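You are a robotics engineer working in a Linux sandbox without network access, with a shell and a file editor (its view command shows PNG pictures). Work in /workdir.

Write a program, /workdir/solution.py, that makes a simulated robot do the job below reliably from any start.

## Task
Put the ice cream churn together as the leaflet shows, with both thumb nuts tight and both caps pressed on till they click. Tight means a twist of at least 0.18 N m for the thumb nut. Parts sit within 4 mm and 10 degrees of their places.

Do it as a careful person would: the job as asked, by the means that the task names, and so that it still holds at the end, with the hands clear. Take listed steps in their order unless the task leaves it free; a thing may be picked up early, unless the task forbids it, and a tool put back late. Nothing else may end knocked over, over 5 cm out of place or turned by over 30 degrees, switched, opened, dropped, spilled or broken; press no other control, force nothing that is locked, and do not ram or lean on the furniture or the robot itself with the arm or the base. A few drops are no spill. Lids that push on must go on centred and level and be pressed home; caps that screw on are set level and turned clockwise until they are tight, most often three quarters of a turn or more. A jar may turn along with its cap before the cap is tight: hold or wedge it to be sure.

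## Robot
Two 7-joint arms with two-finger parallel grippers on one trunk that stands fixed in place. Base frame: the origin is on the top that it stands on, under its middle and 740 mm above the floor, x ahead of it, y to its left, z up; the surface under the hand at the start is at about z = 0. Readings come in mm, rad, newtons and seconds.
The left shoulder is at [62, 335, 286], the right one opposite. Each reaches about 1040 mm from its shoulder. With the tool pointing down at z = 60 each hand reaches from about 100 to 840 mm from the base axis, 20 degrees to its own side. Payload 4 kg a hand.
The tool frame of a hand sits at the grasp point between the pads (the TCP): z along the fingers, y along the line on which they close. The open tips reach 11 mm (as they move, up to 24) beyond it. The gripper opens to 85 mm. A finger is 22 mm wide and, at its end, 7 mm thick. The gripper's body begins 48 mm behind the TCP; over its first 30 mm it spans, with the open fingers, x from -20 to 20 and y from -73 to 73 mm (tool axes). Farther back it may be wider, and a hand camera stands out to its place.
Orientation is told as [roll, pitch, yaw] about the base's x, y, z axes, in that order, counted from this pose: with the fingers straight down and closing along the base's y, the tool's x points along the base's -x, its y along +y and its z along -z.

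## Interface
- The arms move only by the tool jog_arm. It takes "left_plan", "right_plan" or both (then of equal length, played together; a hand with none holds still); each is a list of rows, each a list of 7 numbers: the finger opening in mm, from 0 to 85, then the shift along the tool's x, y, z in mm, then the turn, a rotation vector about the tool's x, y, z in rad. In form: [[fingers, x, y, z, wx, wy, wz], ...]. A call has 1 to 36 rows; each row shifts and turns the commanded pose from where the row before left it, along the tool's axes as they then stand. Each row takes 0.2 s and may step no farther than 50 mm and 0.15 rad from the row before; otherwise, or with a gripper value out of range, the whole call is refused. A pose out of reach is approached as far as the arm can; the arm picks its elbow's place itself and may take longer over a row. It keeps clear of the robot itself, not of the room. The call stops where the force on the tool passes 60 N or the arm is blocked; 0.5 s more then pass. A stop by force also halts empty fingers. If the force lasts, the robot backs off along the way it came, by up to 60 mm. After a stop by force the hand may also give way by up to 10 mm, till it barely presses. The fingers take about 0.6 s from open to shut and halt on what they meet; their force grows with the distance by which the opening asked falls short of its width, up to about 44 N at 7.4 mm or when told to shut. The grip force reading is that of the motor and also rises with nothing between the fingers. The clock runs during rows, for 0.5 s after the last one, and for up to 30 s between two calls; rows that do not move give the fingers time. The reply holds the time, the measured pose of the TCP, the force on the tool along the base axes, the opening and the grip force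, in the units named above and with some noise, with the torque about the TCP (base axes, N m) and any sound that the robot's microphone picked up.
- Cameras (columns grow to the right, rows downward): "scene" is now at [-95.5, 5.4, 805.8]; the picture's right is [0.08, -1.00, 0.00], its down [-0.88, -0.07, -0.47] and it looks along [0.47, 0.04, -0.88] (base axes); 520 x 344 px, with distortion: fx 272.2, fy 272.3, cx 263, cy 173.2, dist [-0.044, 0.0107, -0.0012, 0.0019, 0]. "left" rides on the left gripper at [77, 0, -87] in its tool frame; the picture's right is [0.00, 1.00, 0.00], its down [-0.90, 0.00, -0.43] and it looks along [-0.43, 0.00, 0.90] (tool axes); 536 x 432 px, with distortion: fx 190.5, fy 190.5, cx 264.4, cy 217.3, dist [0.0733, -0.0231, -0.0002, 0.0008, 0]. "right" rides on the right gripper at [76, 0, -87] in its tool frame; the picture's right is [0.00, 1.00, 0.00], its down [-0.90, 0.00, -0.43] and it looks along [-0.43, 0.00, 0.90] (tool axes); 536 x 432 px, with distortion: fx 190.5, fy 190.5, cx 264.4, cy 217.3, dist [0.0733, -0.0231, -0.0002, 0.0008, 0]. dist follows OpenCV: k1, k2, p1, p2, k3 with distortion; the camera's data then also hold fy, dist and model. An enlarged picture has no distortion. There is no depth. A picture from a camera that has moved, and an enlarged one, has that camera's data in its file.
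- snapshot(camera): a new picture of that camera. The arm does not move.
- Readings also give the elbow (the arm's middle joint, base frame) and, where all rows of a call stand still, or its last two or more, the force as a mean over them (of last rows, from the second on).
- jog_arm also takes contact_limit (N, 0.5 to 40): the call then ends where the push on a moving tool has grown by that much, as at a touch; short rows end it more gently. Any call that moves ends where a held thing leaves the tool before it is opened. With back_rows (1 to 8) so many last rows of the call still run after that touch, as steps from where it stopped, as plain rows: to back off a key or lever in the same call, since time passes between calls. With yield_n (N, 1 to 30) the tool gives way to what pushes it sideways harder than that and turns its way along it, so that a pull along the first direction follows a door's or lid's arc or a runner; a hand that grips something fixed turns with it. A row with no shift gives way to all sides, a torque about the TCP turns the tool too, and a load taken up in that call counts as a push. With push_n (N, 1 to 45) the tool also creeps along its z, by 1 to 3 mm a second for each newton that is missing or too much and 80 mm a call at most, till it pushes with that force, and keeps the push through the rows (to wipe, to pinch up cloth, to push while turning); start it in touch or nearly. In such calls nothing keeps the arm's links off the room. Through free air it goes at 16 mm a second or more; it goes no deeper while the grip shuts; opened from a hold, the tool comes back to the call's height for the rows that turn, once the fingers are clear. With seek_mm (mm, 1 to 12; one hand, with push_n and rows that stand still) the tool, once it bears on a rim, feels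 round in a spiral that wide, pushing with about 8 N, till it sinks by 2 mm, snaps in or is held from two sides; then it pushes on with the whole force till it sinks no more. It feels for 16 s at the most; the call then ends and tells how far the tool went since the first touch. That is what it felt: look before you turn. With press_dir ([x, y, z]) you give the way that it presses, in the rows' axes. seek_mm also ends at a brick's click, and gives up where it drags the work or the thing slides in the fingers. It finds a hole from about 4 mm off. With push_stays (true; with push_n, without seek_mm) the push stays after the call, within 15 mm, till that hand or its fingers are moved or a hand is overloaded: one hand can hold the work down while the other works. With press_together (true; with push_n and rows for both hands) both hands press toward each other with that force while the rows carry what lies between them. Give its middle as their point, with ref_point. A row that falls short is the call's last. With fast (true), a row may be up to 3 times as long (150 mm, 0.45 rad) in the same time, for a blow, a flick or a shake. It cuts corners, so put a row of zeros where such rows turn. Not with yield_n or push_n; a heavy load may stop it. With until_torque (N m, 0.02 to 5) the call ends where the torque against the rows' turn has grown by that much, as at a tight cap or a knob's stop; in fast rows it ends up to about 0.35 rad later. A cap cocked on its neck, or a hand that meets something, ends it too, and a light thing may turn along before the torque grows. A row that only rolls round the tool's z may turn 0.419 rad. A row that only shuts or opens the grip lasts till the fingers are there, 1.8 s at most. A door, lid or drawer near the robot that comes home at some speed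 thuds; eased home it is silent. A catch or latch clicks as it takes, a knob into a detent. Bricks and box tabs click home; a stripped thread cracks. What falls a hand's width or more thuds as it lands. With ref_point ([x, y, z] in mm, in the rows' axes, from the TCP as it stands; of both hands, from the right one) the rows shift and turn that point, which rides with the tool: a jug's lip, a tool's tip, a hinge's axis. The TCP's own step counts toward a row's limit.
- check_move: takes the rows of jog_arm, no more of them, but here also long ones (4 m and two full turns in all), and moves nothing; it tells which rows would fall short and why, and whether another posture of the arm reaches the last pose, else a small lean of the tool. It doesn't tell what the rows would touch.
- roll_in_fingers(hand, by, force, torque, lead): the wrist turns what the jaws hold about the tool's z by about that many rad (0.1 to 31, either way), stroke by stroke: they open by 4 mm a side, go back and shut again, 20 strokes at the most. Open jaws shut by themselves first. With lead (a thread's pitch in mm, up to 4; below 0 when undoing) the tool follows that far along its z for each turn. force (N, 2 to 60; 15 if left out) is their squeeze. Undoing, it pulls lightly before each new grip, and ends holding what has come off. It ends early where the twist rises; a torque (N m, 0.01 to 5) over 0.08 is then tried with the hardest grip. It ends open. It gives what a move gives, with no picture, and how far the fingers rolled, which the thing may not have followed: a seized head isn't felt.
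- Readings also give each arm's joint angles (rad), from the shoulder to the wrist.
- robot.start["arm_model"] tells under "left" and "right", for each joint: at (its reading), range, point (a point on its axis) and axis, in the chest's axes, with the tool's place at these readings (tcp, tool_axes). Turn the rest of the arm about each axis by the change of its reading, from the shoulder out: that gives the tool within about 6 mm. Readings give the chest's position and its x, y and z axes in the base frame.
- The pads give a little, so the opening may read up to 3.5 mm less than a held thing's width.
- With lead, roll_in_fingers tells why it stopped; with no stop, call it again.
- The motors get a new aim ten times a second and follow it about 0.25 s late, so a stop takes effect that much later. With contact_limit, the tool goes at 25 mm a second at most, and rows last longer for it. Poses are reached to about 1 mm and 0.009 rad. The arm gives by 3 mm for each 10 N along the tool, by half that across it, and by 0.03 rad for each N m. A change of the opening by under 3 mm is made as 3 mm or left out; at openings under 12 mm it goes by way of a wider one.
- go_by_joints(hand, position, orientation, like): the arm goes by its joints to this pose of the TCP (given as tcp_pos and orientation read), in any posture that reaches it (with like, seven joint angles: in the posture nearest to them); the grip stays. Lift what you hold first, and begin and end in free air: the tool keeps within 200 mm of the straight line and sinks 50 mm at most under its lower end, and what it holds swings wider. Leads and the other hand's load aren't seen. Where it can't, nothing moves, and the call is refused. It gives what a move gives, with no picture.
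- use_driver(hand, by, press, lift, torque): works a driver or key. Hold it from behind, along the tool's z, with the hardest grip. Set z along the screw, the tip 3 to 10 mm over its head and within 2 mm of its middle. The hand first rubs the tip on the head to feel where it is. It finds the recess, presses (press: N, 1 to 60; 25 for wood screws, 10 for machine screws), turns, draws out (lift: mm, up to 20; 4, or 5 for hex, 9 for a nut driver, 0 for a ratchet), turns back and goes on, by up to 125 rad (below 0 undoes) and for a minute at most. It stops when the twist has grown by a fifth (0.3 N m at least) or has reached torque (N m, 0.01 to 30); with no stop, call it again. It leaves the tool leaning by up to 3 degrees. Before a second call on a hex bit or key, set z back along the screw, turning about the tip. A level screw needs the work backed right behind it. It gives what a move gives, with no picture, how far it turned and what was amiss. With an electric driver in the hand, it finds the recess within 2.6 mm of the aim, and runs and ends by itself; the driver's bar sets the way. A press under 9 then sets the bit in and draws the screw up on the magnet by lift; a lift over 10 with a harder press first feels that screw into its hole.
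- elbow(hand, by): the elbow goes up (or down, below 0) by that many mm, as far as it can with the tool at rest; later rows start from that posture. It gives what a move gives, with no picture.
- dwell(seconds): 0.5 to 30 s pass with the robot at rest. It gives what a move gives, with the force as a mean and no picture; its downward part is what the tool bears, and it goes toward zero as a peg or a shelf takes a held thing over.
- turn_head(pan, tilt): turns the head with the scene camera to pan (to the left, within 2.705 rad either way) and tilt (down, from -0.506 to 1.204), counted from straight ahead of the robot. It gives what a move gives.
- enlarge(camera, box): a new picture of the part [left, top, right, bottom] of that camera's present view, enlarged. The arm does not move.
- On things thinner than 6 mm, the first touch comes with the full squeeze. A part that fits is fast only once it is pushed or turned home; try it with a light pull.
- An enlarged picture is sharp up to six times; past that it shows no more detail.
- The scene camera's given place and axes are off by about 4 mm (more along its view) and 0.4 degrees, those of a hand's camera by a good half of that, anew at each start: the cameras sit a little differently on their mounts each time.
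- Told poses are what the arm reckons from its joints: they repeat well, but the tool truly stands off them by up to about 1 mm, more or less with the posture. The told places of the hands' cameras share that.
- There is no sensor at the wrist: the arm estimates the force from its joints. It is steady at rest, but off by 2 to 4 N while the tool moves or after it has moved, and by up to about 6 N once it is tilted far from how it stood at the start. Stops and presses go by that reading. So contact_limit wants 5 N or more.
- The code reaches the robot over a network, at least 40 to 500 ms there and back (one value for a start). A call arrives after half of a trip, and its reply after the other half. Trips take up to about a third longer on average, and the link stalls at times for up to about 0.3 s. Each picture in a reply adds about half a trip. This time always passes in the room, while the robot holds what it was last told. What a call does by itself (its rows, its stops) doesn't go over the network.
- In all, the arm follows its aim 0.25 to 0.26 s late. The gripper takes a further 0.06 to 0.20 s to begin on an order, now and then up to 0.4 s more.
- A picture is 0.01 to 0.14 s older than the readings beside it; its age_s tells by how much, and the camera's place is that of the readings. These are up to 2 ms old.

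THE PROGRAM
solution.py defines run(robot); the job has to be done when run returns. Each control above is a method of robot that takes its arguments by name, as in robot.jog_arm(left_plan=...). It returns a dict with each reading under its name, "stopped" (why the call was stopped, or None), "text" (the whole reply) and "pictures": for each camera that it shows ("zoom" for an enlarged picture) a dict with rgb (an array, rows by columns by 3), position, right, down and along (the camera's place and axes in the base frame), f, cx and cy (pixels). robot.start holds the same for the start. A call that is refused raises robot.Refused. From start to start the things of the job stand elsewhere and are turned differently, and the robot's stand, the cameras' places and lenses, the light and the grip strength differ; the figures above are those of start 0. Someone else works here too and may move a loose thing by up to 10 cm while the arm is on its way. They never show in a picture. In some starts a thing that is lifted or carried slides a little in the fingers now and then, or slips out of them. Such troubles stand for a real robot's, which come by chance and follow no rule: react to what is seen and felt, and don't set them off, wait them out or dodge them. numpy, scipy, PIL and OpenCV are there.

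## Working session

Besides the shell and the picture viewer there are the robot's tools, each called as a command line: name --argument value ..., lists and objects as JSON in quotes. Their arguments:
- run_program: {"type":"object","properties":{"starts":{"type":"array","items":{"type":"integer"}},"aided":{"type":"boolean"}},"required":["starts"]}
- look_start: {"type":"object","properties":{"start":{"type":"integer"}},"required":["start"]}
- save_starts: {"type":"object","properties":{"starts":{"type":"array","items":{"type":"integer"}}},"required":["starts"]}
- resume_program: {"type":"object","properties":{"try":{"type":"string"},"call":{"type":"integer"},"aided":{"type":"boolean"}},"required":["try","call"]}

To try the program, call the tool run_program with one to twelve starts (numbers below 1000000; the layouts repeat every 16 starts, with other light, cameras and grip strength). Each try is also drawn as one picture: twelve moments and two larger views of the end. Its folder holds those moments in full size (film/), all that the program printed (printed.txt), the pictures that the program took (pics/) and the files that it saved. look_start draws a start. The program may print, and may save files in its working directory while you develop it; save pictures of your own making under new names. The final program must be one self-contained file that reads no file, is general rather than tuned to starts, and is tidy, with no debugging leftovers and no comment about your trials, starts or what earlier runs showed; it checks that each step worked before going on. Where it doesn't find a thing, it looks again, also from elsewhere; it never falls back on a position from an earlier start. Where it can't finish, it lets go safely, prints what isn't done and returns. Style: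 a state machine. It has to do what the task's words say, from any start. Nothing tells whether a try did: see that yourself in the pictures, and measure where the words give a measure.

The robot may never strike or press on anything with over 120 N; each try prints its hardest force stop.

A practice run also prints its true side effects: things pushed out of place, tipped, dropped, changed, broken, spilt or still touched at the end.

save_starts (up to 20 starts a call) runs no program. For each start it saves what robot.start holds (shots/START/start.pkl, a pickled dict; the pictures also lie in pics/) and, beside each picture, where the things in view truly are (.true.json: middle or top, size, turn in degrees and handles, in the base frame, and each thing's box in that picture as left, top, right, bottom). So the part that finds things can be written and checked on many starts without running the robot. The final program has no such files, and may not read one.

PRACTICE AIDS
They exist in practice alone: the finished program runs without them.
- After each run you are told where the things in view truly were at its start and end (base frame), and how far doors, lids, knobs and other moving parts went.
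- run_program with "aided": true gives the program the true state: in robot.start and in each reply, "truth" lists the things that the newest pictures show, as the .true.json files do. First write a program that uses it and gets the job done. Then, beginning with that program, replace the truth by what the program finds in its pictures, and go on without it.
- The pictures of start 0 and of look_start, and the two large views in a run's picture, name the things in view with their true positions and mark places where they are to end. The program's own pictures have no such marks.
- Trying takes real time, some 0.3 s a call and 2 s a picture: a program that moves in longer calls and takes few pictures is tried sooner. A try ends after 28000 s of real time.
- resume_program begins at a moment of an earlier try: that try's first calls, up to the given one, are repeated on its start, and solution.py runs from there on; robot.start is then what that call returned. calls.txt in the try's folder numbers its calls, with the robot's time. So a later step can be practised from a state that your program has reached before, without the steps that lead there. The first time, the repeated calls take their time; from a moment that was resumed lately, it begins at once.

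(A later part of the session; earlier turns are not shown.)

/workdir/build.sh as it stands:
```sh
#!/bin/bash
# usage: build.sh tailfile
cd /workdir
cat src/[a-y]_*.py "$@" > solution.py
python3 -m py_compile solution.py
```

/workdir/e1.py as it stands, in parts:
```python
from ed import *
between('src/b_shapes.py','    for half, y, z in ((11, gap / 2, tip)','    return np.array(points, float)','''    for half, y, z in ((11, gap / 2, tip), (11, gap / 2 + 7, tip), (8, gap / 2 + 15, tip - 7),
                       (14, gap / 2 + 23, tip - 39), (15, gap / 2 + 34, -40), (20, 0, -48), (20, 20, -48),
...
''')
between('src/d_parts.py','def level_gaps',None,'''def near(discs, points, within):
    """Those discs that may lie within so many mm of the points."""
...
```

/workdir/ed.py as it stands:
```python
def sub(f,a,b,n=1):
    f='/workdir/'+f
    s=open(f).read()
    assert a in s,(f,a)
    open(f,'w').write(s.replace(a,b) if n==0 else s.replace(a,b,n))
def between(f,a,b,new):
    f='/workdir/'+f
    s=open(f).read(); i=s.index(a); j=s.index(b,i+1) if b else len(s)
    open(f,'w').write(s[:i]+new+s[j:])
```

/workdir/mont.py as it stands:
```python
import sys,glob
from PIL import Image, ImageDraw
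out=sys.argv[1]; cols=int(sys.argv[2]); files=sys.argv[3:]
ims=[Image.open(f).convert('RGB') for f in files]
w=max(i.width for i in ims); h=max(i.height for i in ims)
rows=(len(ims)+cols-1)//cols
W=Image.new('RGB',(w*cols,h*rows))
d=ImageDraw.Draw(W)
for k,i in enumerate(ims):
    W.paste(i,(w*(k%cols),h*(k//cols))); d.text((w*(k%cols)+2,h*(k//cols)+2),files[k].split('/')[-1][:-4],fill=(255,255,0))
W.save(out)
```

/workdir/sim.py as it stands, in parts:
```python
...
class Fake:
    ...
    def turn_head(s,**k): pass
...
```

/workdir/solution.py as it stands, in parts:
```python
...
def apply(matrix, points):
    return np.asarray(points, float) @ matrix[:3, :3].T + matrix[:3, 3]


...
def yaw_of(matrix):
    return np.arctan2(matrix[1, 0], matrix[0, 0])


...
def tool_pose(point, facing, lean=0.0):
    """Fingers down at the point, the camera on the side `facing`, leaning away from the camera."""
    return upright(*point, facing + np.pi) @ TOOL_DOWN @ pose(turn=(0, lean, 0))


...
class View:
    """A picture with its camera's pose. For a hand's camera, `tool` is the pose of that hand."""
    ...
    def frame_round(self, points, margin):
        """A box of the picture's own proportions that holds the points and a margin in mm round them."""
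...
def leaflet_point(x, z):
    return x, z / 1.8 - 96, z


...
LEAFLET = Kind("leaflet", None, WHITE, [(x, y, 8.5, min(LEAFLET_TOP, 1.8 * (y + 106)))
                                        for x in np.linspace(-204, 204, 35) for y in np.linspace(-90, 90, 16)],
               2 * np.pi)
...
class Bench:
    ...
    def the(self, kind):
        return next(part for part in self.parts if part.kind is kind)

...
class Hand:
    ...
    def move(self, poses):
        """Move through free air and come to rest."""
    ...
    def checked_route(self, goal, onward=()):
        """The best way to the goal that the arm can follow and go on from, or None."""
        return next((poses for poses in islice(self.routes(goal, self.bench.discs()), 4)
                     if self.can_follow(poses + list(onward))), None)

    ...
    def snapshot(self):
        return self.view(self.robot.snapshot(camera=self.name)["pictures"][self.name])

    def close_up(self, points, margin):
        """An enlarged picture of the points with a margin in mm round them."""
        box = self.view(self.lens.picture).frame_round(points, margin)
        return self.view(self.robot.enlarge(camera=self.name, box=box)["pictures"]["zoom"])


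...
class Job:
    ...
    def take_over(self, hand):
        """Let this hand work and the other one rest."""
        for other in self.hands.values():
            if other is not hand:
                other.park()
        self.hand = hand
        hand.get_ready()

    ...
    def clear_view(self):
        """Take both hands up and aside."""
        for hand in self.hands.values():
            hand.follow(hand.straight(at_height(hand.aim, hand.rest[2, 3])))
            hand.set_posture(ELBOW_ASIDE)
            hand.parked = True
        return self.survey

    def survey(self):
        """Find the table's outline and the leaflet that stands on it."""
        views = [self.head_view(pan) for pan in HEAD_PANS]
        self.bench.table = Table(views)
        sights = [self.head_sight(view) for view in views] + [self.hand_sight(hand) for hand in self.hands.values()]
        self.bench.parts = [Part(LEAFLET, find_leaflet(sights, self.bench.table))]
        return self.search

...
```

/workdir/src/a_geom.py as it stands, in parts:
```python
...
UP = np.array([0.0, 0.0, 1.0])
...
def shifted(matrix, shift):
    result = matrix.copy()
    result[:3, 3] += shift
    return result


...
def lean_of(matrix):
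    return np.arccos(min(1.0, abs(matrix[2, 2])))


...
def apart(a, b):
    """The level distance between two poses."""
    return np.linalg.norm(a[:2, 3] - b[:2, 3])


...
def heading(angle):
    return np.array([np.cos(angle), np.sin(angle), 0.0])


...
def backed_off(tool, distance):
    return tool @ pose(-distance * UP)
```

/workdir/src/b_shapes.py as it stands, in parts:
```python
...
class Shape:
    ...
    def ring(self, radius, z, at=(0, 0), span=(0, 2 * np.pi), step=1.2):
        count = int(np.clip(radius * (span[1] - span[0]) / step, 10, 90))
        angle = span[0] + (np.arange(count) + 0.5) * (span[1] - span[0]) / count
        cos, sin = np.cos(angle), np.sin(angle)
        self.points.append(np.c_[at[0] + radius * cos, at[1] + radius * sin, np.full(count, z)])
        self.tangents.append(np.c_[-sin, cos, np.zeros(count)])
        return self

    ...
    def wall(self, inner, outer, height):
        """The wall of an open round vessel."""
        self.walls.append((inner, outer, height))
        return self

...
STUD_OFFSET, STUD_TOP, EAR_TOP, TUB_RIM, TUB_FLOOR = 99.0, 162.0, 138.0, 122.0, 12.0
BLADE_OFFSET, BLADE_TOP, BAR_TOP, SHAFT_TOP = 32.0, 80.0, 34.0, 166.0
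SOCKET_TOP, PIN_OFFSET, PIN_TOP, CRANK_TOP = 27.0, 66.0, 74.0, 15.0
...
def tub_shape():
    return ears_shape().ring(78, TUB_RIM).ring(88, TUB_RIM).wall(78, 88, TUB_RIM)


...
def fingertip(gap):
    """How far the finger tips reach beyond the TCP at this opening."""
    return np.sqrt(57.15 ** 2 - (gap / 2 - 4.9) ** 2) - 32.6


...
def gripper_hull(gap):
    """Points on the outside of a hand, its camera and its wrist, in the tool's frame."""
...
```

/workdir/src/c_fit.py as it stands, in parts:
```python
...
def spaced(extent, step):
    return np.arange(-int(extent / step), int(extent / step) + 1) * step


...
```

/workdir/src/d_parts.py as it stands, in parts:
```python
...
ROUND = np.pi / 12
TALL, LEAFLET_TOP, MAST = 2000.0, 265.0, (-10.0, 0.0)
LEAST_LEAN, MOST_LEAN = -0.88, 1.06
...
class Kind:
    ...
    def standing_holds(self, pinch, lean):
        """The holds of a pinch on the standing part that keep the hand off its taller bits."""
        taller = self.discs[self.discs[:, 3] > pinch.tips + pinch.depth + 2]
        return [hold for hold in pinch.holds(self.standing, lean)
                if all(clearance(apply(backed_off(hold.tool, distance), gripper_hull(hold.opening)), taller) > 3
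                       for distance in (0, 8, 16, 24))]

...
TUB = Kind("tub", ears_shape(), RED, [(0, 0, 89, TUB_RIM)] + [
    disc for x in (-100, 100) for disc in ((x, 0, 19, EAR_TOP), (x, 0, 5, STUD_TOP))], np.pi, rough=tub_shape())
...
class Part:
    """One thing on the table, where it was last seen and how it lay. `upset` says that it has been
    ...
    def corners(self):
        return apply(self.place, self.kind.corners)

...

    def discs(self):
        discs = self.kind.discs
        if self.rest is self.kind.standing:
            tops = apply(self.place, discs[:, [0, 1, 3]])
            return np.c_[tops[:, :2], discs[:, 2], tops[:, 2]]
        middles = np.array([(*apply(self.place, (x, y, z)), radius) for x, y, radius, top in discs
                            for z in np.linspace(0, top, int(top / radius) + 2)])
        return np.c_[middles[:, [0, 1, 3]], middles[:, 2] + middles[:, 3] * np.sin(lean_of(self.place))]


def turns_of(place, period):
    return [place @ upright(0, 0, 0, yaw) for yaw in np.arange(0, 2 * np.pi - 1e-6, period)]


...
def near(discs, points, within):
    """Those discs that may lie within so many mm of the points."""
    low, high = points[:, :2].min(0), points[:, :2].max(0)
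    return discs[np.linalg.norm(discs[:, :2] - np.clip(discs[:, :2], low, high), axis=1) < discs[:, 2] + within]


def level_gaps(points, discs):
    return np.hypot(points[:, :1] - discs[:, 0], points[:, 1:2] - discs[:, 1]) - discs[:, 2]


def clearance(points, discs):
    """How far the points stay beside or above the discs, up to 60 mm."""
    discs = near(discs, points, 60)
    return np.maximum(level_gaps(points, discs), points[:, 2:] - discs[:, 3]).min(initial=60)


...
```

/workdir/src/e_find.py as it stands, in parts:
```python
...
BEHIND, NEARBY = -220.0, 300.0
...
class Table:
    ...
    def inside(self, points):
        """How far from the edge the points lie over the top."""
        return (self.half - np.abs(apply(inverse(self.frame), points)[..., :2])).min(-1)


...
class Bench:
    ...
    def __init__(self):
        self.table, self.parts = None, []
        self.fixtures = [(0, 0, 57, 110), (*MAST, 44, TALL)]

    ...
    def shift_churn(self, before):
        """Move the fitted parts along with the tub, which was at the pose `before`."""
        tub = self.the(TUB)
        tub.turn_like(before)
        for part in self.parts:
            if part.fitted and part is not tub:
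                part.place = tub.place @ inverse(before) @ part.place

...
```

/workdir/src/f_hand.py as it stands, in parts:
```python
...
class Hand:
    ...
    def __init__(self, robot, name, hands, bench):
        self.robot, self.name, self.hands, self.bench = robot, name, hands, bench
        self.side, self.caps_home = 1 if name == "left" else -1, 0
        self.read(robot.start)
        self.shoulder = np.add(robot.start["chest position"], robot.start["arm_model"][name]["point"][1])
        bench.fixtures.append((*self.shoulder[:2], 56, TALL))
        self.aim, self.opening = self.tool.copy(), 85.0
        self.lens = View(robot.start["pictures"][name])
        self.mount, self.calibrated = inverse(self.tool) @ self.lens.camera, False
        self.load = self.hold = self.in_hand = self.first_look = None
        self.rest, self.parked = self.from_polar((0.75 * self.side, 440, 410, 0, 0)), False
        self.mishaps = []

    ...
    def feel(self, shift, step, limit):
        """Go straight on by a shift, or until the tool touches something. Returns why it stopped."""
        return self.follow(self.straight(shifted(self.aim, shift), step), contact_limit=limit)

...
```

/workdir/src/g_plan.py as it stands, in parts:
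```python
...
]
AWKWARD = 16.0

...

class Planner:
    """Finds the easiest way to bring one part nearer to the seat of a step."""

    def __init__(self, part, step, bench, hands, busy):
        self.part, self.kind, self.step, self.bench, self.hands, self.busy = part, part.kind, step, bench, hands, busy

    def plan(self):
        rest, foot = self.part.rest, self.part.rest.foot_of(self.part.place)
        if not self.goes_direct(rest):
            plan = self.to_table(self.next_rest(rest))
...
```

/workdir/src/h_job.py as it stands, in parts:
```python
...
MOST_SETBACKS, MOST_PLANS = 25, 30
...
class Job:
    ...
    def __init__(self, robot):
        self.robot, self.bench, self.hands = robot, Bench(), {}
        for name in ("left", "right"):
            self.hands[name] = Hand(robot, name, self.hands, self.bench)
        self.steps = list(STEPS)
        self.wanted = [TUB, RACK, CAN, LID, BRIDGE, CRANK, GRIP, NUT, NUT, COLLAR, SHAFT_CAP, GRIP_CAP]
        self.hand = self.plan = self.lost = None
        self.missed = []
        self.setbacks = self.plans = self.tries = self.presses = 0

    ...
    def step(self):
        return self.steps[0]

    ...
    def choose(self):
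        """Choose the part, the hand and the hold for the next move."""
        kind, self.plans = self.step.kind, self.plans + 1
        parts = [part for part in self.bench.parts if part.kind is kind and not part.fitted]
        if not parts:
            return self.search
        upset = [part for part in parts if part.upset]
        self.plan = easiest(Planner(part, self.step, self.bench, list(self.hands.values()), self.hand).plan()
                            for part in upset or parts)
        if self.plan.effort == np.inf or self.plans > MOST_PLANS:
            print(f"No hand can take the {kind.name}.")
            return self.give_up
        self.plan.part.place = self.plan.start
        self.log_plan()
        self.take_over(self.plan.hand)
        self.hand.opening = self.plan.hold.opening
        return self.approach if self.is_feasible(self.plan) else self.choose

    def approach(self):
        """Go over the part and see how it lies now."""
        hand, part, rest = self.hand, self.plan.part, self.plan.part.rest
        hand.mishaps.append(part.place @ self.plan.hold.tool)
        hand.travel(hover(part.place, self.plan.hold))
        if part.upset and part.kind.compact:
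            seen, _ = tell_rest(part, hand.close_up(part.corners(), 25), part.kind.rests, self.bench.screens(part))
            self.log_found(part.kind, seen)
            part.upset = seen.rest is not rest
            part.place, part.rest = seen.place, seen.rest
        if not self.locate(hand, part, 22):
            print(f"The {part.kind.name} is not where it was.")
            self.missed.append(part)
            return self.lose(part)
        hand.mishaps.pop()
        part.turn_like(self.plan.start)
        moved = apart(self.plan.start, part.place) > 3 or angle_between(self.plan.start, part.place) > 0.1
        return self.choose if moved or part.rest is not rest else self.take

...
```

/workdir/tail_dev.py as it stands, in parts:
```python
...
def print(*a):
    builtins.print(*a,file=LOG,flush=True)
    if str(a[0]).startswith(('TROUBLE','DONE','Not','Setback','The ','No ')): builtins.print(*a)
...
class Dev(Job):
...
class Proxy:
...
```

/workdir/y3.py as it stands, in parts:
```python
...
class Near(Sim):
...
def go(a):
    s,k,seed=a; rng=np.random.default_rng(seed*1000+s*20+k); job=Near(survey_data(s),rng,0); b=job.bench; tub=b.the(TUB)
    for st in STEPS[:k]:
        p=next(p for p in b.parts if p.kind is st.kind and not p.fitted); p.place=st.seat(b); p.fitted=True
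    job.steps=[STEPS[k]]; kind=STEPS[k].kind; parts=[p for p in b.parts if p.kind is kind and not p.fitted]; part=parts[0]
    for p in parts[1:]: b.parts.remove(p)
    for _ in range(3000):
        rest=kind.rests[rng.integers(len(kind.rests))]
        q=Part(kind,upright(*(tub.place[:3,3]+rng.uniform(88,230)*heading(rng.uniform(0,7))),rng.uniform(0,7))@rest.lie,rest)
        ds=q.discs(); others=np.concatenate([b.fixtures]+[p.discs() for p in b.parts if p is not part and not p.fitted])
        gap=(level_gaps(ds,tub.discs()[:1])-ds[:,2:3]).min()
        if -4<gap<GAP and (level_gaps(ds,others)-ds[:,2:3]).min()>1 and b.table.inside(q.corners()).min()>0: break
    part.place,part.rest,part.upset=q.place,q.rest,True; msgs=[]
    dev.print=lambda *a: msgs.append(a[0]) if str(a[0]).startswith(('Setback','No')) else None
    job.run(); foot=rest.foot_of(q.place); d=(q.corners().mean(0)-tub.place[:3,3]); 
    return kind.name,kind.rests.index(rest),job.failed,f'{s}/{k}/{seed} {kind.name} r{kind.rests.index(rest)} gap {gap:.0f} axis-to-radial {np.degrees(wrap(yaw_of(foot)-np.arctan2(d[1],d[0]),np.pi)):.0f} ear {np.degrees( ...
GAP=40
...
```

resume_program --try "049_start64" --call 594 --aided true

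```text
start 64: the program ran to its end; ended at 1490 s after 8 calls; force stops 0; side effects: none; picture: runs/052_start64/film.png
truly, at the start (base frame, mm): churn tub middle [414.0, 6.0, 81.0], turned 114.0 degrees; cream can middle [286.0, -184.0, 53.0], turned -147.0 degrees; dasher shaft middle [81.0, -152.0, 83.0], turned 45.0 degrees; can lid middle [192.0, 115.0, 13.0], turned 179.0 degrees; wooden scraper middle [198.0, -269.0, 51.0], turned 45.0 degrees; wooden scraper middle [156.0, -226.0, 51.0], turned 45.0 degrees; bridge bar middle [401.0, 272.0, 5.0], turned 43.0 degrees; bearing collar middle [673.0, 368.0, 4.0], turned 103.0 degrees; crank arm middle [570.0, 159.0, 37.0], turned 3.0 degrees; crank grip middle [535.0, 365.0, 25.0], turned -71.0 degrees; thumb nut middle [462.0, 181.0, 8.0], turned 91.0 degrees; thumb nut middle [534.0, 291.0, 8.0], turned 151.0 degrees; shaft cap middle [617.0, 82.0, 9.0], turned -31.0 degrees; grip cap middle [688.0, 149.0, 8.0], turned -170.0 degrees; leaflet middle [353.0, 497.0, 133.0], turned 42.0 degrees
truly, at the end (base frame, mm): churn tub middle [414.0, 6.0, 81.0], turned 114.0 degrees; cream can middle [413.0, 6.0, 65.0], turned -47.0 degrees; can lid middle [413.0, 6.0, 124.0], turned 142.0 degrees; bridge bar middle [413.0, 6.0, 143.0], turned -66.0 degrees; crank arm middle [424.0, -23.0, 193.0], turned -68.0 degrees; crank grip middle [437.0, -55.0, 195.0], turned -124.0 degrees; thumb nut middle [373.0, 96.0, 156.0], turned 7.0 degrees; thumb nut middle [454.0, -85.0, 156.0], turned 147.0 degrees; shaft cap middle [412.0, 7.0, 181.0], turned -84.0 degrees; grip cap middle [437.0, -56.0, 228.0], turned 152.0 degrees
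14 out 1.0 down 1.5 F out 4.1 up 13.6 [] 1
  after 1
24 out 1.5 down 3.8 F out 9.4 up 22.5 ['snap, pop'] 1
  after 2
```

```bash
cd /workdir; ls runs | head -12; for d in runs/00[0-3]*; do echo $d $(ls $d/pics | wc -l) $(ls $d/pics | grep zoom | grep png | head -8); done; python3 -c "
from PIL import Image;import glob
for f in glob.glob('pics/*.png'): print(f,Image.open(f).size)"
```

```text
002_start1
003_start8
004_start8
005_start8
006_start0
007_start0
008_start5
009_start5
010_start3
011_start3
012_start13
012_start7
runs/002_start1 1
runs/003_start8 0
pics/a.png (2160, 876)
pics/cal.png (2160, 1314)
pics/all_scene.png (2080, 1376)
pics/m.png (2160, 1752)
pics/b.png (2160, 2190)ls: cannot access 'runs/003_start8/pics': No such file or directory
ls: cannot access 'runs/003_start8/pics': No such file or directory
```

```bash
cd /workdir; cat > tail_x.py <<'E'
def run(robot):
    job=Dev(Proxy(robot)); job.clear_view(); job.survey()
    leaf=job.bench.the(LEAFLET).place; builtins.print(leaf[:3,3],np.degrees(yaw_of(leaf)))
    pan=np.arctan2(leaf[1,3],leaf[0,3]); robot.turn_head(pan=float(pan),tilt=0.85)
    v=View(robot.snapshot(camera='scene')['pictures']['scene'])
    for k,(x0,x1) in enumerate(((-204,0),(0,204))):
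        pts=apply(leaf,[leaflet_point(x,z) for x in (x0,x1) for z in (0,265)])
        z=robot.enlarge(camera='scene',box=v.frame_round(pts,5))['pictures']['zoom']
        cv2.imwrite(f'leaf{k}.png',z['rgb'][:,:,::-1])
    h=job.hands['left']; job.take_over(h)
    p=apply(leaf,(0,-190,300)); t=tool_pose(p,yaw_of(leaf)-np.pi/2,0.5)
    r=h.checked_route(t)
    if r:
        h.move(r); z=h.close_up(apply(leaf,[leaflet_point(x,z) for x in (-204,204) for z in (0,265)]),0); cv2.imwrite('leaf2.png',z.rgb[:,:,::-1])
        for k,(x0,x1) in enumerate(((-204,0),(0,204))):
            z=h.close_up(apply(leaf,[leaflet_point(x,z) for x in (x0,x1) for z in (0,265)]),0); cv2.imwrite(f'leaf{3+k}.png',z.rgb[:,:,::-1])
E
./build.sh tail_dev.py tail_x.py; tail -3 solution.py | cut -c1-80
```

```text
        h.move(r); z=h.close_up(apply(leaf,[leaflet_point(x,z) for x in (-204,20
        for k,(x0,x1) in enumerate(((-204,0),(0,204))):
            z=h.close_up(apply(leaf,[leaflet_point(x,z) for x in (x0,x1) for z i
```

run_program --starts '[64]' --aided true

```text
start 64: the program ran to its end; ended at 51 s after 26 calls; force stops 0; side effects: none; picture: runs/053_start64/film.png
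truly, at the start (base frame, mm): churn tub middle [414.0, 6.0, 81.0], turned 114.0 degrees; cream can middle [286.0, -184.0, 53.0], turned -147.0 degrees; dasher shaft middle [81.0, -152.0, 83.0], turned 45.0 degrees; can lid middle [192.0, 115.0, 13.0], turned 179.0 degrees; wooden scraper middle [198.0, -269.0, 51.0], turned 45.0 degrees; wooden scraper middle [156.0, -226.0, 51.0], turned 45.0 degrees; bridge bar middle [401.0, 272.0, 5.0], turned 43.0 degrees; bearing collar middle [673.0, 368.0, 4.0], turned 103.0 degrees; crank arm middle [570.0, 159.0, 37.0], turned 3.0 degrees; crank grip middle [535.0, 365.0, 25.0], turned -71.0 degrees; thumb nut middle [462.0, 181.0, 8.0], turned 91.0 degrees; thumb nut middle [534.0, 291.0, 8.0], turned 151.0 degrees; shaft cap middle [617.0, 82.0, 9.0], turned -31.0 degrees; grip cap middle [688.0, 149.0, 8.0], turned -170.0 degrees; leaflet middle [353.0, 497.0, 133.0], turned 42.0 degrees
truly, at the end (base frame, mm): churn tub middle [414.0, 6.0, 81.0], turned 114.0 degrees; cream can middle [286.0, -184.0, 53.0], turned -147.0 degrees; dasher shaft middle [81.0, -152.0, 83.0], turned 45.0 degrees; can lid middle [192.0, 115.0, 13.0], turned 179.0 degrees; wooden scraper middle [198.0, -269.0, 51.0], turned 45.0 degrees; wooden scraper middle [156.0, -226.0, 51.0], turned 45.0 degrees; bridge bar middle [401.0, 272.0, 5.0], turned 43.0 degrees; bearing collar middle [673.0, 368.0, 4.0], turned 103.0 degrees; crank arm middle [570.0, 159.0, 37.0], turned 3.0 degrees; crank grip middle [535.0, 365.0, 25.0], turned -71.0 degrees; thumb nut middle [462.0, 181.0, 8.0], turned 91.0 degrees; thumb nut middle [534.0, 291.0, 8.0], turned 151.0 degrees; shaft cap middle [617.0, 82.0, 9.0], turned -31.0 degrees; grip cap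 middle [688.0, 149.0, 8.0], turned -170.0 degrees; leaflet middle [353.0, 497.0, 133.0], turned 42.0 degrees
[357.99 500.96   0.  ] 41.25296124941928
```

```bash
cd /workdir; ls runs/053_start64; python3 mont.py m.png 2 runs/053_start64/leaf[34].png || python3 mont.py m.png 2 runs/053_start64/leaf[01].png
```

```text
calls.txt
film
film.png
leaf0.png
leaf1.png
leaf2.png
leaf3.png
leaf4.png
log.txt
pics
printed.txt
solution.py
```

View /workdir/m.png

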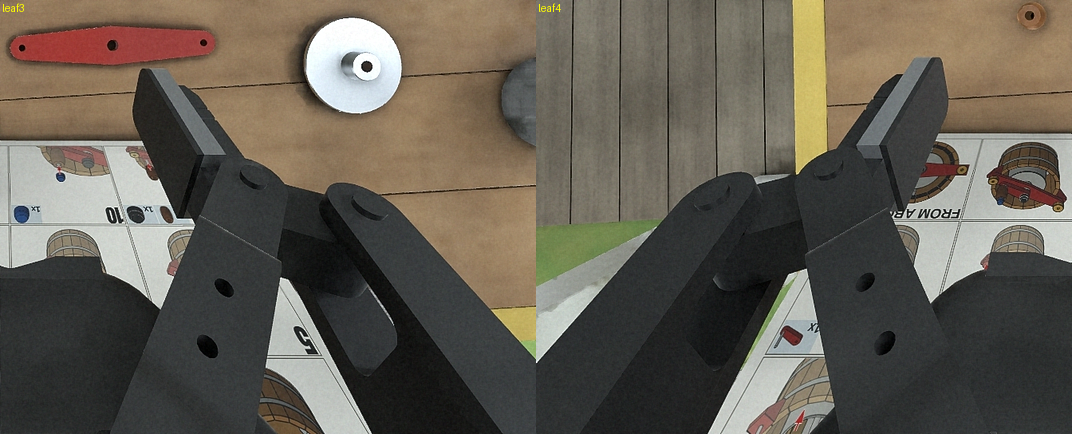

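```bash
cd /workdir; python3 mont.py m.png 2 runs/053_start64/leaf[01].png
```

```text
(no output)
```

View /workdir/m.png

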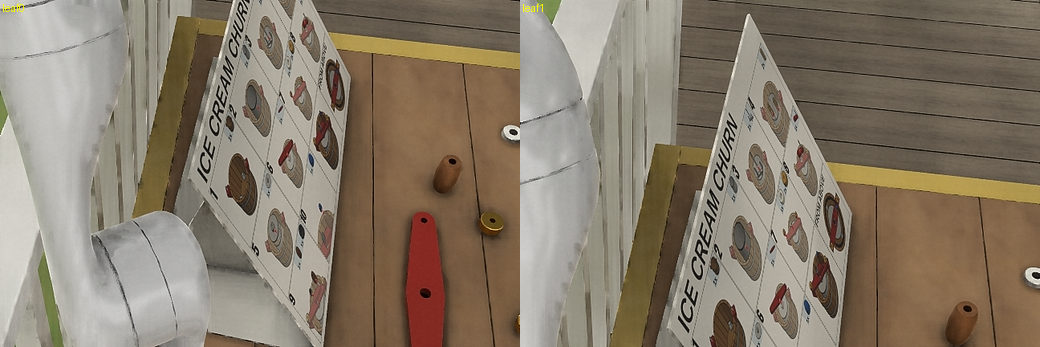

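```bash
cd /workdir; cp -r src src_old3; cat ed.py; ./build.sh tail_dev.py; cat > z2.py <<'E'
import y3
from y3 import *
jobs=[]
old=Near.run
def run(s): jobs.append(s); old(s)
Near.run=run
for a in sys.argv[1:]:
    print(y3.go(tuple(int(x) for x in a.split('/')))[3]); print('\n'.join('   '+n for n in jobs[-1].notes[:8]))
E
time OMP_NUM_THREADS=1 timeout 500 python3 y3.py 2 2
```

```text
def sub(f,a,b,n=1):
    f='/workdir/'+f
    s=open(f).read()
    assert a in s,(f,a)
    open(f,'w').write(s.replace(a,b) if n==0 else s.replace(a,b,n))
def between(f,a,b,new):
    f='/workdir/'+f
    s=open(f).read(); i=s.index(a); j=s.index(b,i+1) if b else len(s)
    open(f,'w').write(s[:i]+new+s[j:])
33/2/0 scraper r2 gap 0 axis-to-radial 75 ear -26 at [367. -83.] plans 0 ['No hand can take the scraper.']
37/2/0 scraper r2 gap -4 axis-to-radial 22 ear -22 at [307.  23.] plans 0 ['No hand can take the scraper.']
38/2/0 scraper r1 gap 20 axis-to-radial 9 ear -3 at [151. 280.] plans 0 ['No hand can take the scraper.']
37/2/1 scraper r1 gap 7 axis-to-radial 76 ear -22 at [143. 186.] plans 0 ['No hand can take the scraper.']
40/2/1 scraper r2 gap -3 axis-to-radial -62 ear 53 at [ 126. -145.] plans 0 ['No hand can take the scraper.']
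{'scraper 0': '0/1', 'scraper 1': '2/10', 'scraper 2': '3/5'}
real	0m24.310s
user	0m46.357s
sys	0m0.996s
```

```bash
cd /workdir; cat > e2.py <<'E'
from ed import *
sub('src/d_parts.py','''        taller = self.discs[self.discs[:, 3] > pinch.tips + pinch.depth + 2]
''','''        taller = Part(self, np.eye(4)).discs()[self.discs[:, 3] > pinch.tips + pinch.depth + 2]
''')
between('src/d_parts.py','    def discs(self):','def turns_of','''    def discs(self):
        """(x, y, radius, top, bottom) of discs that cover it. Fingers fit under what juts out over the tub's rim."""
        discs = self.kind.discs
        if self.rest is self.kind.standing:
            tops = apply(self.place, discs[:, [0, 1, 3]])
            return np.c_[tops[:, :2], discs[:, 2], tops[:, 2], UNDER_EARS * self.fitted * (tops[:, 2] > TUB_RIM + 5)]
        middles = np.array([(*apply(self.place, (x, y, z)), radius, 0) for x, y, radius, top in discs
                            for z in np.linspace(0, top, int(top / radius) + 2)])
        tops = middles[:, 2] + middles[:, 3] * np.sin(lean_of(self.place))
        return np.c_[middles[:, [0, 1, 3]], tops, middles[:, 4]]


''')
sub('src/d_parts.py','TALL, LEAFLET_TOP, MAST = 2000.0, 265.0, (-10.0, 0.0)','TALL, LEAFLET_TOP, UNDER_EARS, MAST = 2000.0, 265.0, 75.0, (-10.0, 0.0)')
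sub('src/d_parts.py','''    """How far the points stay beside or above the discs, up to 60 mm."""
    discs = near(discs, points, 60)
    return np.maximum(level_gaps(points, discs), points[:, 2:] - discs[:, 3]).min(initial=60)
''','''    """How far the points stay beside, above or below the discs, up to 60 mm."""
    discs, heights = near(discs, points, 60), points[:, 2:]
    return np.maximum(level_gaps(points, discs), np.maximum(heights - discs[:, 3], discs[:, 4] - heights)).min(initial=60)
''')
sub('src/e_find.py','[(0, 0, 57, 110), (*MAST, 44, TALL)]','[(0, 0, 57, 110, 0), (*MAST, 44, TALL, 0)]')
sub('src/f_hand.py','(*self.shoulder[:2], 56, TALL)','(*self.shoulder[:2], 56, TALL, 0)')
E
python3 e2.py; ./build.sh tail_dev.py; sed -i 's/^GAP=40/GAP=25/' y3.py; time OMP_NUM_THREADS=1 timeout 570 python3 y3.py 2 2 6 7 10 11 12
```

```text
32/12/0 grip cap r2 gap -2 axis-to-radial -30 ear 63 at [319.  10.] plans 0 ['No hand can take the grip cap.']
33/2/0 scraper r2 gap 0 axis-to-radial 75 ear -26 at [367. -83.] plans 0 ['No hand can take the scraper.']
33/7/0 thumb nut r1 gap 4 axis-to-radial -77 ear -55 at [316. -82.] plans 0 ['No hand can take the thumb nut.']
33/11/0 crank grip r1 gap -4 axis-to-radial -63 ear 12 at [433. -62.] plans 0 ['No hand can take the crank grip.']
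36/6/0 collar r0 gap -3 axis-to-radial -11 ear -89 at [435.  -9.] plans 0 ['No hand can take the collar.']
36/12/0 grip cap r0 gap 8 axis-to-radial 58 ear -52 at [468.  46.] plans 0 ['No hand can take the grip cap.']
37/12/0 grip cap r3 gap 11 axis-to-radial -86 ear -24 at [148. 185.] plans 0 ['No hand can take the grip cap.']
38/2/0 scraper r1 gap 20 axis-to-radial 9 ear -3 at [151. 280.] plans 0 ['No hand can take the scraper.']
38/6/0 collar r0 gap 24 axis-to-radial 65 ear 15 at [110. 253.] plans 0 ['No hand can take the collar.']
38/10/0 shaft cap r3 gap 2 axis-to-radial -21 ear 45 at [ 69. 209.] plans 0 ['No hand can take the shaft cap.']
38/12/0 grip cap r3 gap 17 axis-to-radial 40 ear 13 at [117. 248.] plans 0 ['No hand can take the grip cap.']
40/6/0 collar r0 gap 12 axis-to-radial -43 ear -51 at [ 120. -280.] plans 0 ['No hand can take the collar.']
40/7/0 thumb nut r1 gap 3 axis-to-radial -32 ear 57 at [ 116. -149.] plans 0 ['No hand can take the thumb nut.']
40/12/0 grip cap r3 gap -4 axis-to-radial -33 ear -74 at [ 305. -182.] plans 0 ['No hand can take the grip cap.']
42/7/0 thumb nut r1 gap 2 axis-to-radial 53 ear -54 at [329.  87.] plans 0 ['No hand can take the thumb nut.']
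42/12/0 grip cap r1 gap 6 axis-to-radial -71 ear 53 at [211. -39.] plans 0 ['No hand can take the grip cap.']
47/7/0 thumb nut r1 gap 0 axis-to-radial 23 ear -26 at [538.  83.] plans 0 ['No hand can take the thumb nut.']
47/10/0 shaft cap r3 gap -3 axis-to-radial -31 ear -47 at [327.  67.] plans 0 ['No hand can take the shaft cap.']
47/12/0 grip cap r0 gap 8 axis-to-radial 14 ear -0 at [352. -14.] plans 0 ['No hand can take the grip cap.']
32/10/1 shaft cap r0 gap -4 axis-to-radial -18 ear 66 at [510.   6.] plans 0 ['No hand can take the shaft cap.']
32/12/1 grip cap r3 gap -3 axis-to-radial 10 ear 85 at [510.  39.] plans 0 ['No hand can take the grip cap.']
36/6/1 collar r0 gap -0 axis-to-radial -81 ear -48 at [262.  66.] plans 0 ['No hand can take the collar.']
37/2/1 scraper r1 gap 7 axis-to-radial 76 ear -22 at [143. 186.] plans 0 ['No hand can take the scraper.']
37/6/1 collar r1 gap -1 axis-to-radial -71 ear -4 at [313.  59.] plans 0 ['No hand can take the collar.']
37/7/1 thumb nut r2 gap 4 axis-to-radial 89 ear 45 at [123.  67.] plans 0 ['No hand can take the thumb nut.']
37/11/1 crank grip r1 gap 5 axis-to-radial -61 ear -72 at [233. 224.] plans 0 ['No hand can take the crank grip.']
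40/2/1 scraper r2 gap -3 axis-to-radial -62 ear 53 at [ 126. -145.] plans 0 ['No hand can take the scraper.']
40/12/1 grip cap r1 gap 5 axis-to-radial 70 ear -81 at [ 312. -192.] plans 0 ['No hand can take the grip cap.']
42/2/1 scraper r0 gap 6 axis-to-radial 61 ear 69 at [410.  25.] plans 0 ['No hand can take the scraper.']
42/6/1 collar r1 gap 0 axis-to-radial -56 ear 10 at [227.  35.] plans 0 ['No hand can take the collar.']
42/10/1 shaft cap r3 gap -1 axis-to-radial 60 ear -76 at [367.  68.] plans 0 ['No hand can take the shaft cap.']
42/11/1 crank grip r0 gap -3 axis-to-radial 32 ear 62 at [409.  11.] plans 0 ['No hand can take the crank grip.']
47/6/1 collar r1 gap 4 axis-to-radial 78 ear -55 at [536.  30.] plans 0 ['No hand can take the collar.']
{'collar 0': '4/9', 'collar 1': '3/7', 'crank grip 0': '1/10', 'crank grip 1': '2/6', 'grip cap 0': '2/2', 'grip cap 1': '2/5', 'grip cap 2': '1/2', 'grip cap 3': '4/7', 'scraper 0': '1/3', 'scraper 1': '2/8', 'scraper 2': '2/5', 'shaft cap 0': '1/5', 'shaft cap 1': '0/1', 'shaft cap 2': '0/6', 'shaft cap 3': '3/4', 'thumb nut 0': '0/5', 'thumb nut 1': '4/8', 'thumb nut 2': '1/3'}
real	3m8.487s
user	6m7.226s
sys	0m2.252s
```

```bash
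cd /workdir; cp src_old3/*.py src/; cat > e2.py <<'E'
from ed import *
sub('src/g_plan.py','''class Planner:
''','''def tub_pushes(part, bench, hands):
    """(effort, hand, the tool's first pose, direction) of the ways to slide the tub away from a part."""
    tub, hull, discs = bench.the(TUB), gripper_hull(0), bench.discs()
    others = np.concatenate([bench.fixtures] + [other.discs() for other in bench.parts
                                                if not other.fitted and other is not part])
    away = tub.place[:3, 3] - part.corners().mean(0)
    for aside in spaced(1.3, 0.16):
        angle = np.arctan2(away[1], away[0]) + aside
        way, moved = heading(angle), Part(TUB, shifted(tub.place, heading(angle) * TUB_SLIDE)).discs()
        if (level_gaps(moved, others) - moved[:, 2:3]).min() < 3 or bench.table.inside(moved[0, :3]) < 90:
            continue
        for hand, lean in product(hands, (0.4, -0.4, 0.6, -0.6)):
            tips = tub.place[:3, 3] - way * (TUB_RADIUS + RUN_UP + 11 * np.cos(lean)) + UP * 45
            tool = backed_off(tool_pose(tips, angle + np.pi * (lean < 0), lean), fingertip(0))
            poses = [tool, backed_off(tool, 70), shifted(tool, way * (RUN_UP - 5))]
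            effort = hand.effort(poses, hull, discs) + hand.effort([shifted(tool, way * TUB_SLIDE)], hull, others)
            yield effort + 8 * aside ** 2, hand, tool, way


class Planner:
''')
sub('src/g_plan.py','AWKWARD = 16.0','AWKWARD, TUB_SLIDE, RUN_UP = 16.0, 38.0, 14.0')
sub('src/b_shapes.py','BLADE_OFFSET, BLADE_TOP,','TUB_RADIUS = 88.0\nBLADE_OFFSET, BLADE_TOP,')
sub('src/b_shapes.py','.ring(88, TUB_RIM).wall(78, 88, TUB_RIM)','.ring(TUB_RADIUS, TUB_RIM).wall(78, TUB_RADIUS, TUB_RIM)')
sub('src/h_job.py','''        if self.plan.effort == np.inf or self.plans > MOST_PLANS:
            print(f"No hand can take the {kind.name}.")
            return self.give_up
''','''        if self.plan.effort == np.inf or self.plans > MOST_PLANS:
            print(f"No hand can take the {kind.name}.")
            return self.give_up if self.tub_slid else self.make_room
''')
sub('src/h_job.py','''        self.missed = []
        self.setbacks''','''        self.missed, self.tub_slid = [], False
        self.setbacks''')
sub('src/h_job.py','''    def approach(self):
''','''    def make_room(self):
        """Slide the tub a little way, once, if a part lies too close to it for the fingers."""
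        tub, self.plan, self.tub_slid = self.bench.the(TUB), None, True
        part = min((part for part in self.bench.parts if part.kind is self.step.kind and not part.fitted),
                   key=lambda part: apart(part.place, tub.place))
        pushes = sorted(tub_pushes(part, self.bench, self.hands.values()), key=lambda push: push[0])
        for effort, hand, tool, way in pushes[:8] if apart(part.place, tub.place) < NEARBY else []:
            if effort < np.inf:
                self.take_over(hand)
                hand.opening, before = 0.0, tub.place
                route = hand.checked_route(backed_off(tool, 70), [tool, shifted(tool, way * (RUN_UP + TUB_SLIDE))])
                if route:
                    hand.move(route)
                    hand.go(tool, 10)
                    hand.feel(way * (RUN_UP + TUB_SLIDE), 3, 35)
                    tub.place = shifted(before, way * max((hand.tool - tool)[:3, 3] @ way - RUN_UP, 0))
                    self.bench.shift_churn(before)
                    hand.go(backed_off(shifted(hand.aim, -way * RUN_UP), 70), 10)
                    self.plans = 0
                    break
        return self.choose

    def approach(self):
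''')
E
python3 e2.py; ./build.sh tail_dev.py; python3 lint.py|head -3;  sed -i "s/plans {len(job.notes)-1}/plans {len(job.notes)-1} slid {apart(tub.place,tub0):.0f}/; s/    job.steps=\[STEPS\[k\]\];/    tub0=tub.place.copy(); job.steps=[STEPS[k]];/" y3.py; time OMP_NUM_THREADS=1 timeout 570 python3 y3.py 2 2 6 7 10 11 12
```

```text
unknown attrs ['records']
unused attrs []
unused globals ['run', 'true_place']
38/6/0 collar r0 gap 24 axis-to-radial 79 ear 2 at [110. 253.] plans 0 slid 38 ['No hand can take the collar.']
38/7/0 thumb nut r0 gap 14 axis-to-radial -15 ear 8 at [163.  19.] plans 0 slid 38 ['No hand can take the thumb nut.']
38/10/0 shaft cap r3 gap 2 axis-to-radial -33 ear 56 at [ 69. 209.] plans 0 slid 38 ['No hand can take the shaft cap.']
38/12/0 grip cap r3 gap 17 axis-to-radial 52 ear 1 at [117. 248.] plans 0 slid 38 ['No hand can take the grip cap.']
40/6/0 collar r0 gap 12 axis-to-radial -59 ear -35 at [ 120. -280.] plans 0 slid 38 ['No hand can take the collar.']
40/7/0 thumb nut r1 gap 3 axis-to-radial -23 ear 48 at [ 116. -149.] plans 0 slid 38 ['No hand can take the thumb nut.']
38/7/1 thumb nut r2 gap 24 axis-to-radial -23 ear -10 at [113.  14.] plans 30 slid 38 ['No hand can take the thumb nut.']
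42/6/1 collar r1 gap 0 axis-to-radial -46 ear 1 at [227.  35.] plans 0 slid 38 ['No hand can take the collar.']
{'collar 0': '2/9', 'collar 1': '1/7', 'crank grip 0': '0/10', 'crank grip 1': '0/6', 'grip cap 0': '0/2', 'grip cap 1': '0/5', 'grip cap 2': '0/2', 'grip cap 3': '1/7', 'scraper 0': '0/3', 'scraper 1': '0/8', 'scraper 2': '0/5', 'shaft cap 0': '0/5', 'shaft cap 1': '0/1', 'shaft cap 2': '0/6', 'shaft cap 3': '1/4', 'thumb nut 0': '1/5', 'thumb nut 1': '1/8', 'thumb nut 2': '1/3'}
real	4m15.579s
user	8m22.092s
sys	0m2.223s
```

```bash
cd /workdir; grep -n "make_room\|tub_slid\|tub_pushes" src/*.py; cat tail_lay.py | cut -c1-190
```

```text
src/g_plan.py:71:def tub_pushes(part, bench, hands):
src/h_job.py:21:        self.missed, self.tub_slid = [], False
src/h_job.py:350:            return self.give_up if self.tub_slid else self.make_room
src/h_job.py:357:    def make_room(self):
src/h_job.py:359:        tub, self.plan, self.tub_slid = self.bench.the(TUB), None, True
src/h_job.py:362:        pushes = sorted(tub_pushes(part, self.bench, self.hands.values()), key=lambda push: push[0])

class Lay(Dev):
    """practice only: lay each part down in given rests, forget it, and have it righted again"""
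    def lay_plan(self,part,target):
        kind=part.kind; hs=sorted(kind.righting_holds(Rest(part.rest.lie,part.rest.period,target.width,target.pivots),target),key=lambda h:h[0])
        kind.holds=lambda s,t: hs if (s,t)==(part.rest,target) else Kind.holds(kind,s,t)
        try:
            pl=Planner(part,self.step,self.bench,list(self.hands.values()),self.hand)
            pl.onward=lambda rest,foot: 0.0
            return pl.to_table(target)
        finally: del kind.holds
    def choose(self):
        st=self.step
        if not hasattr(st,'t0'): st.t0=self.robot.calls; print('Setback TEST',st.kind.name,st.lays)
        if self.robot.calls>st.t0+220: print('Setback TEST timeout'); return self.advance
        parts=[p for p in self.bench.parts if p.kind is st.kind]
        if st.lays and parts:
            part=parts[0] if not hasattr(st,'part') or st.part not in parts else st.part; st.part=part
            self.plan=self.lay_plan(part,st.kind.rests[st.lays[0]]); self.plans+=1
            if self.plan.effort==np.inf or self.plans>8: print('Setback TEST cannot lay'); return self.advance
            part.place=self.plan.start; self.log_plan(); self.take_over(self.plan.hand); self.hand.opening=self.plan.hold.opening
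            return self.approach if self.is_feasible(self.plan) else self.choose
        nxt=super().choose()
        return self.advance if nxt==self.give_up else nxt
    def set_down(self):
        nxt=super().set_down()
        if self.step.lays:
            self.step.lays.pop(0); self.plans=0
            if not self.step.lays: return self.lose(self.plan.part)
        return nxt
    def sights(self): return islice(super().sights(),14)
    def carry(self):
        hand=self.hand; part=hand.load
        print('DONE righted',part.kind.name,self.truth_of(part,hand.load_place()),'call',self.robot.calls)
        if part.kind is DASHER:
            self.plan.rest=None; hand.travel(hand.rest); hand.travel(raised(self.bench.the(RACK).place@RACK_PLACES[0],60)@inverse(hand.in_hand)); hand.unload(); hand.set_fingers(40)
        else:
            self.retake(); part.upset=False
        return self.advance
_tell=tell_rest
TELLS=[]
def tell_rest(part,view,rests,screens=()):
    out=_tell(part,view,rests,screens)
    if len(rests)>1 and Lay.job.steps and Lay.job.plan:
        ts=[t for t in Lay.job.robot.truth if t['name']==kind_name(part.kind)]
        TELLS.append((part.kind.name,part.place,part.kind.rests.index(part.rest),{k:x for k,x in view.__dict__.items() if k not in('blurred','picture')},out[0].place,part.kind.rests.index(ou
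    return out
MOST_SETBACKS,MOST_PLANS=60,7
def run(robot):
    job=Lay.job=Lay(Proxy(robot))
    job.steps=[]
    for k,l in LAYS:
        s=Step(k,TUB,(0,0,200),10,ROUND); s.lays=list(l); job.steps.append(s)
    try: job.run()
    finally: pickle.dump(job.records,open('records.pkl','wb')); pickle.dump(TELLS,open('tells.pkl','wb'))
```

```bash
cd /workdir; cat > e3.py <<'E'
from ed import *
between('src/g_plan.py','def tub_pushes','class Planner:','''def tub_pushes(kind, bench, hands):
    """(effort, hand, the tool's first pose, direction) of the ways to slide the tub away from a part beside it."""
    tub, hull, discs = bench.the(TUB), gripper_hull(0), bench.discs()
    loose = [part for part in bench.parts if not part.fitted]
    part = min((part for part in loose if part.kind is kind), key=lambda part: apart(part.place, tub.place))
    others = np.concatenate([bench.fixtures] + [other.discs() for other in loose if other is not part])
    away, pushes = tub.place[:3, 3] - part.corners().mean(0), []
    for aside, hand, lean in product(spaced(1.3, 0.16), hands, (0.4, -0.4, 0.6, -0.6)):
        angle = np.arctan2(away[1], away[0]) + aside
        way = heading(angle)
        slid = Part(TUB, shifted(tub.place, way * TUB_SLIDE)).discs()
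        if (level_gaps(slid, others) - slid[:, 2:3]).min() > 3 and bench.table.inside(slid[0, :3]) > TUB_RADIUS:
            tips = tub.place[:3, 3] - way * (TUB_RADIUS + RUN_UP + 11 * np.cos(lean)) + UP * 45
            tool = backed_off(tool_pose(tips, angle + np.pi * (lean < 0), lean), fingertip(0))
            effort = (hand.effort([tool, backed_off(tool, 70), shifted(tool, way * (RUN_UP - 5))], hull, discs)
                      + hand.effort([shifted(tool, way * (RUN_UP + TUB_SLIDE))], hull, others) + 8 * aside ** 2)
            pushes += [(effort, hand, tool, way)] if effort < np.inf and np.linalg.norm(away) < NEARBY else []
    return sorted(pushes, key=lambda push: push[0])


''')
between('src/h_job.py','    def make_room','    def approach','''    def make_room(self):
        """Slide the tub a little way, once, in case a part lies too close to it for the fingers."""
        tub, self.plan, self.plans, self.tub_slid = self.bench.the(TUB), None, 0, True
        for _, hand, tool, way in tub_pushes(self.step.kind, self.bench, self.hands.values())[:8]:
            self.take_over(hand)
            hand.opening, before, stroke = 0.0, tub.place, way * (RUN_UP + TUB_SLIDE)
            route = hand.checked_route(backed_off(tool, 70), [tool, shifted(tool, stroke)])
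            if route:
                hand.move(route)
                hand.go(tool, 10)
                hand.feel(stroke, 3, 35)
                print("  press tub", hand.force, (hand.tool - tool)[:3, 3], way)
                tub.place = shifted(before, way * max((hand.tool - tool)[:3, 3] @ way - RUN_UP, 0))
                self.bench.shift_churn(before)
                hand.go(backed_off(shifted(hand.aim, -way * RUN_UP), 70), 10)
                break
        return self.choose

''')
E
python3 e3.py; cat > tail_x.py <<'E'
NEARBY0=NEARBY
class Push(Dev):
    def choose(self):
        global NEARBY
        if not self.tub_slid and 13-len(self.steps)>=self.at:
            NEARBY=900; print('Setback TEST push at',self.step.kind.name,self.bench.the(TUB).place[:2,3]); nxt=self.make_room(); NEARBY=NEARBY0
            print('Setback TEST tub now',self.bench.the(TUB).place[:2,3]); return nxt
        return super().choose()
def run(robot):
    job=Push(Proxy(robot)); job.at=[2,7,11,5][int(abs(robot.start['pictures']['scene']['position'][0])*10)%4]
    job.run()
E
./build.sh tail_dev.py tail_x.py; python3 lint.py | cut -c1-150; sed -n '/def shift_churn/,/def drop_risk/p' src/e_find.py
```

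```text
unknown attrs ['records']
unused attrs []
unused globals ['run', 'true_place']
long lines [2263, 2265, 2275, 2276, 2278, 2282, 2285, 2288, 2305, 2310, 2324] lines 2329
    def shift_churn(self, before):
        """Move the fitted parts along with the tub, which was at the pose `before`."""
        tub = self.the(TUB)
        tub.turn_like(before)
        for part in self.parts:
            if part.fitted and part is not tub:
                part.place = tub.place @ inverse(before) @ part.place

    def drop_risk(self, points):
```

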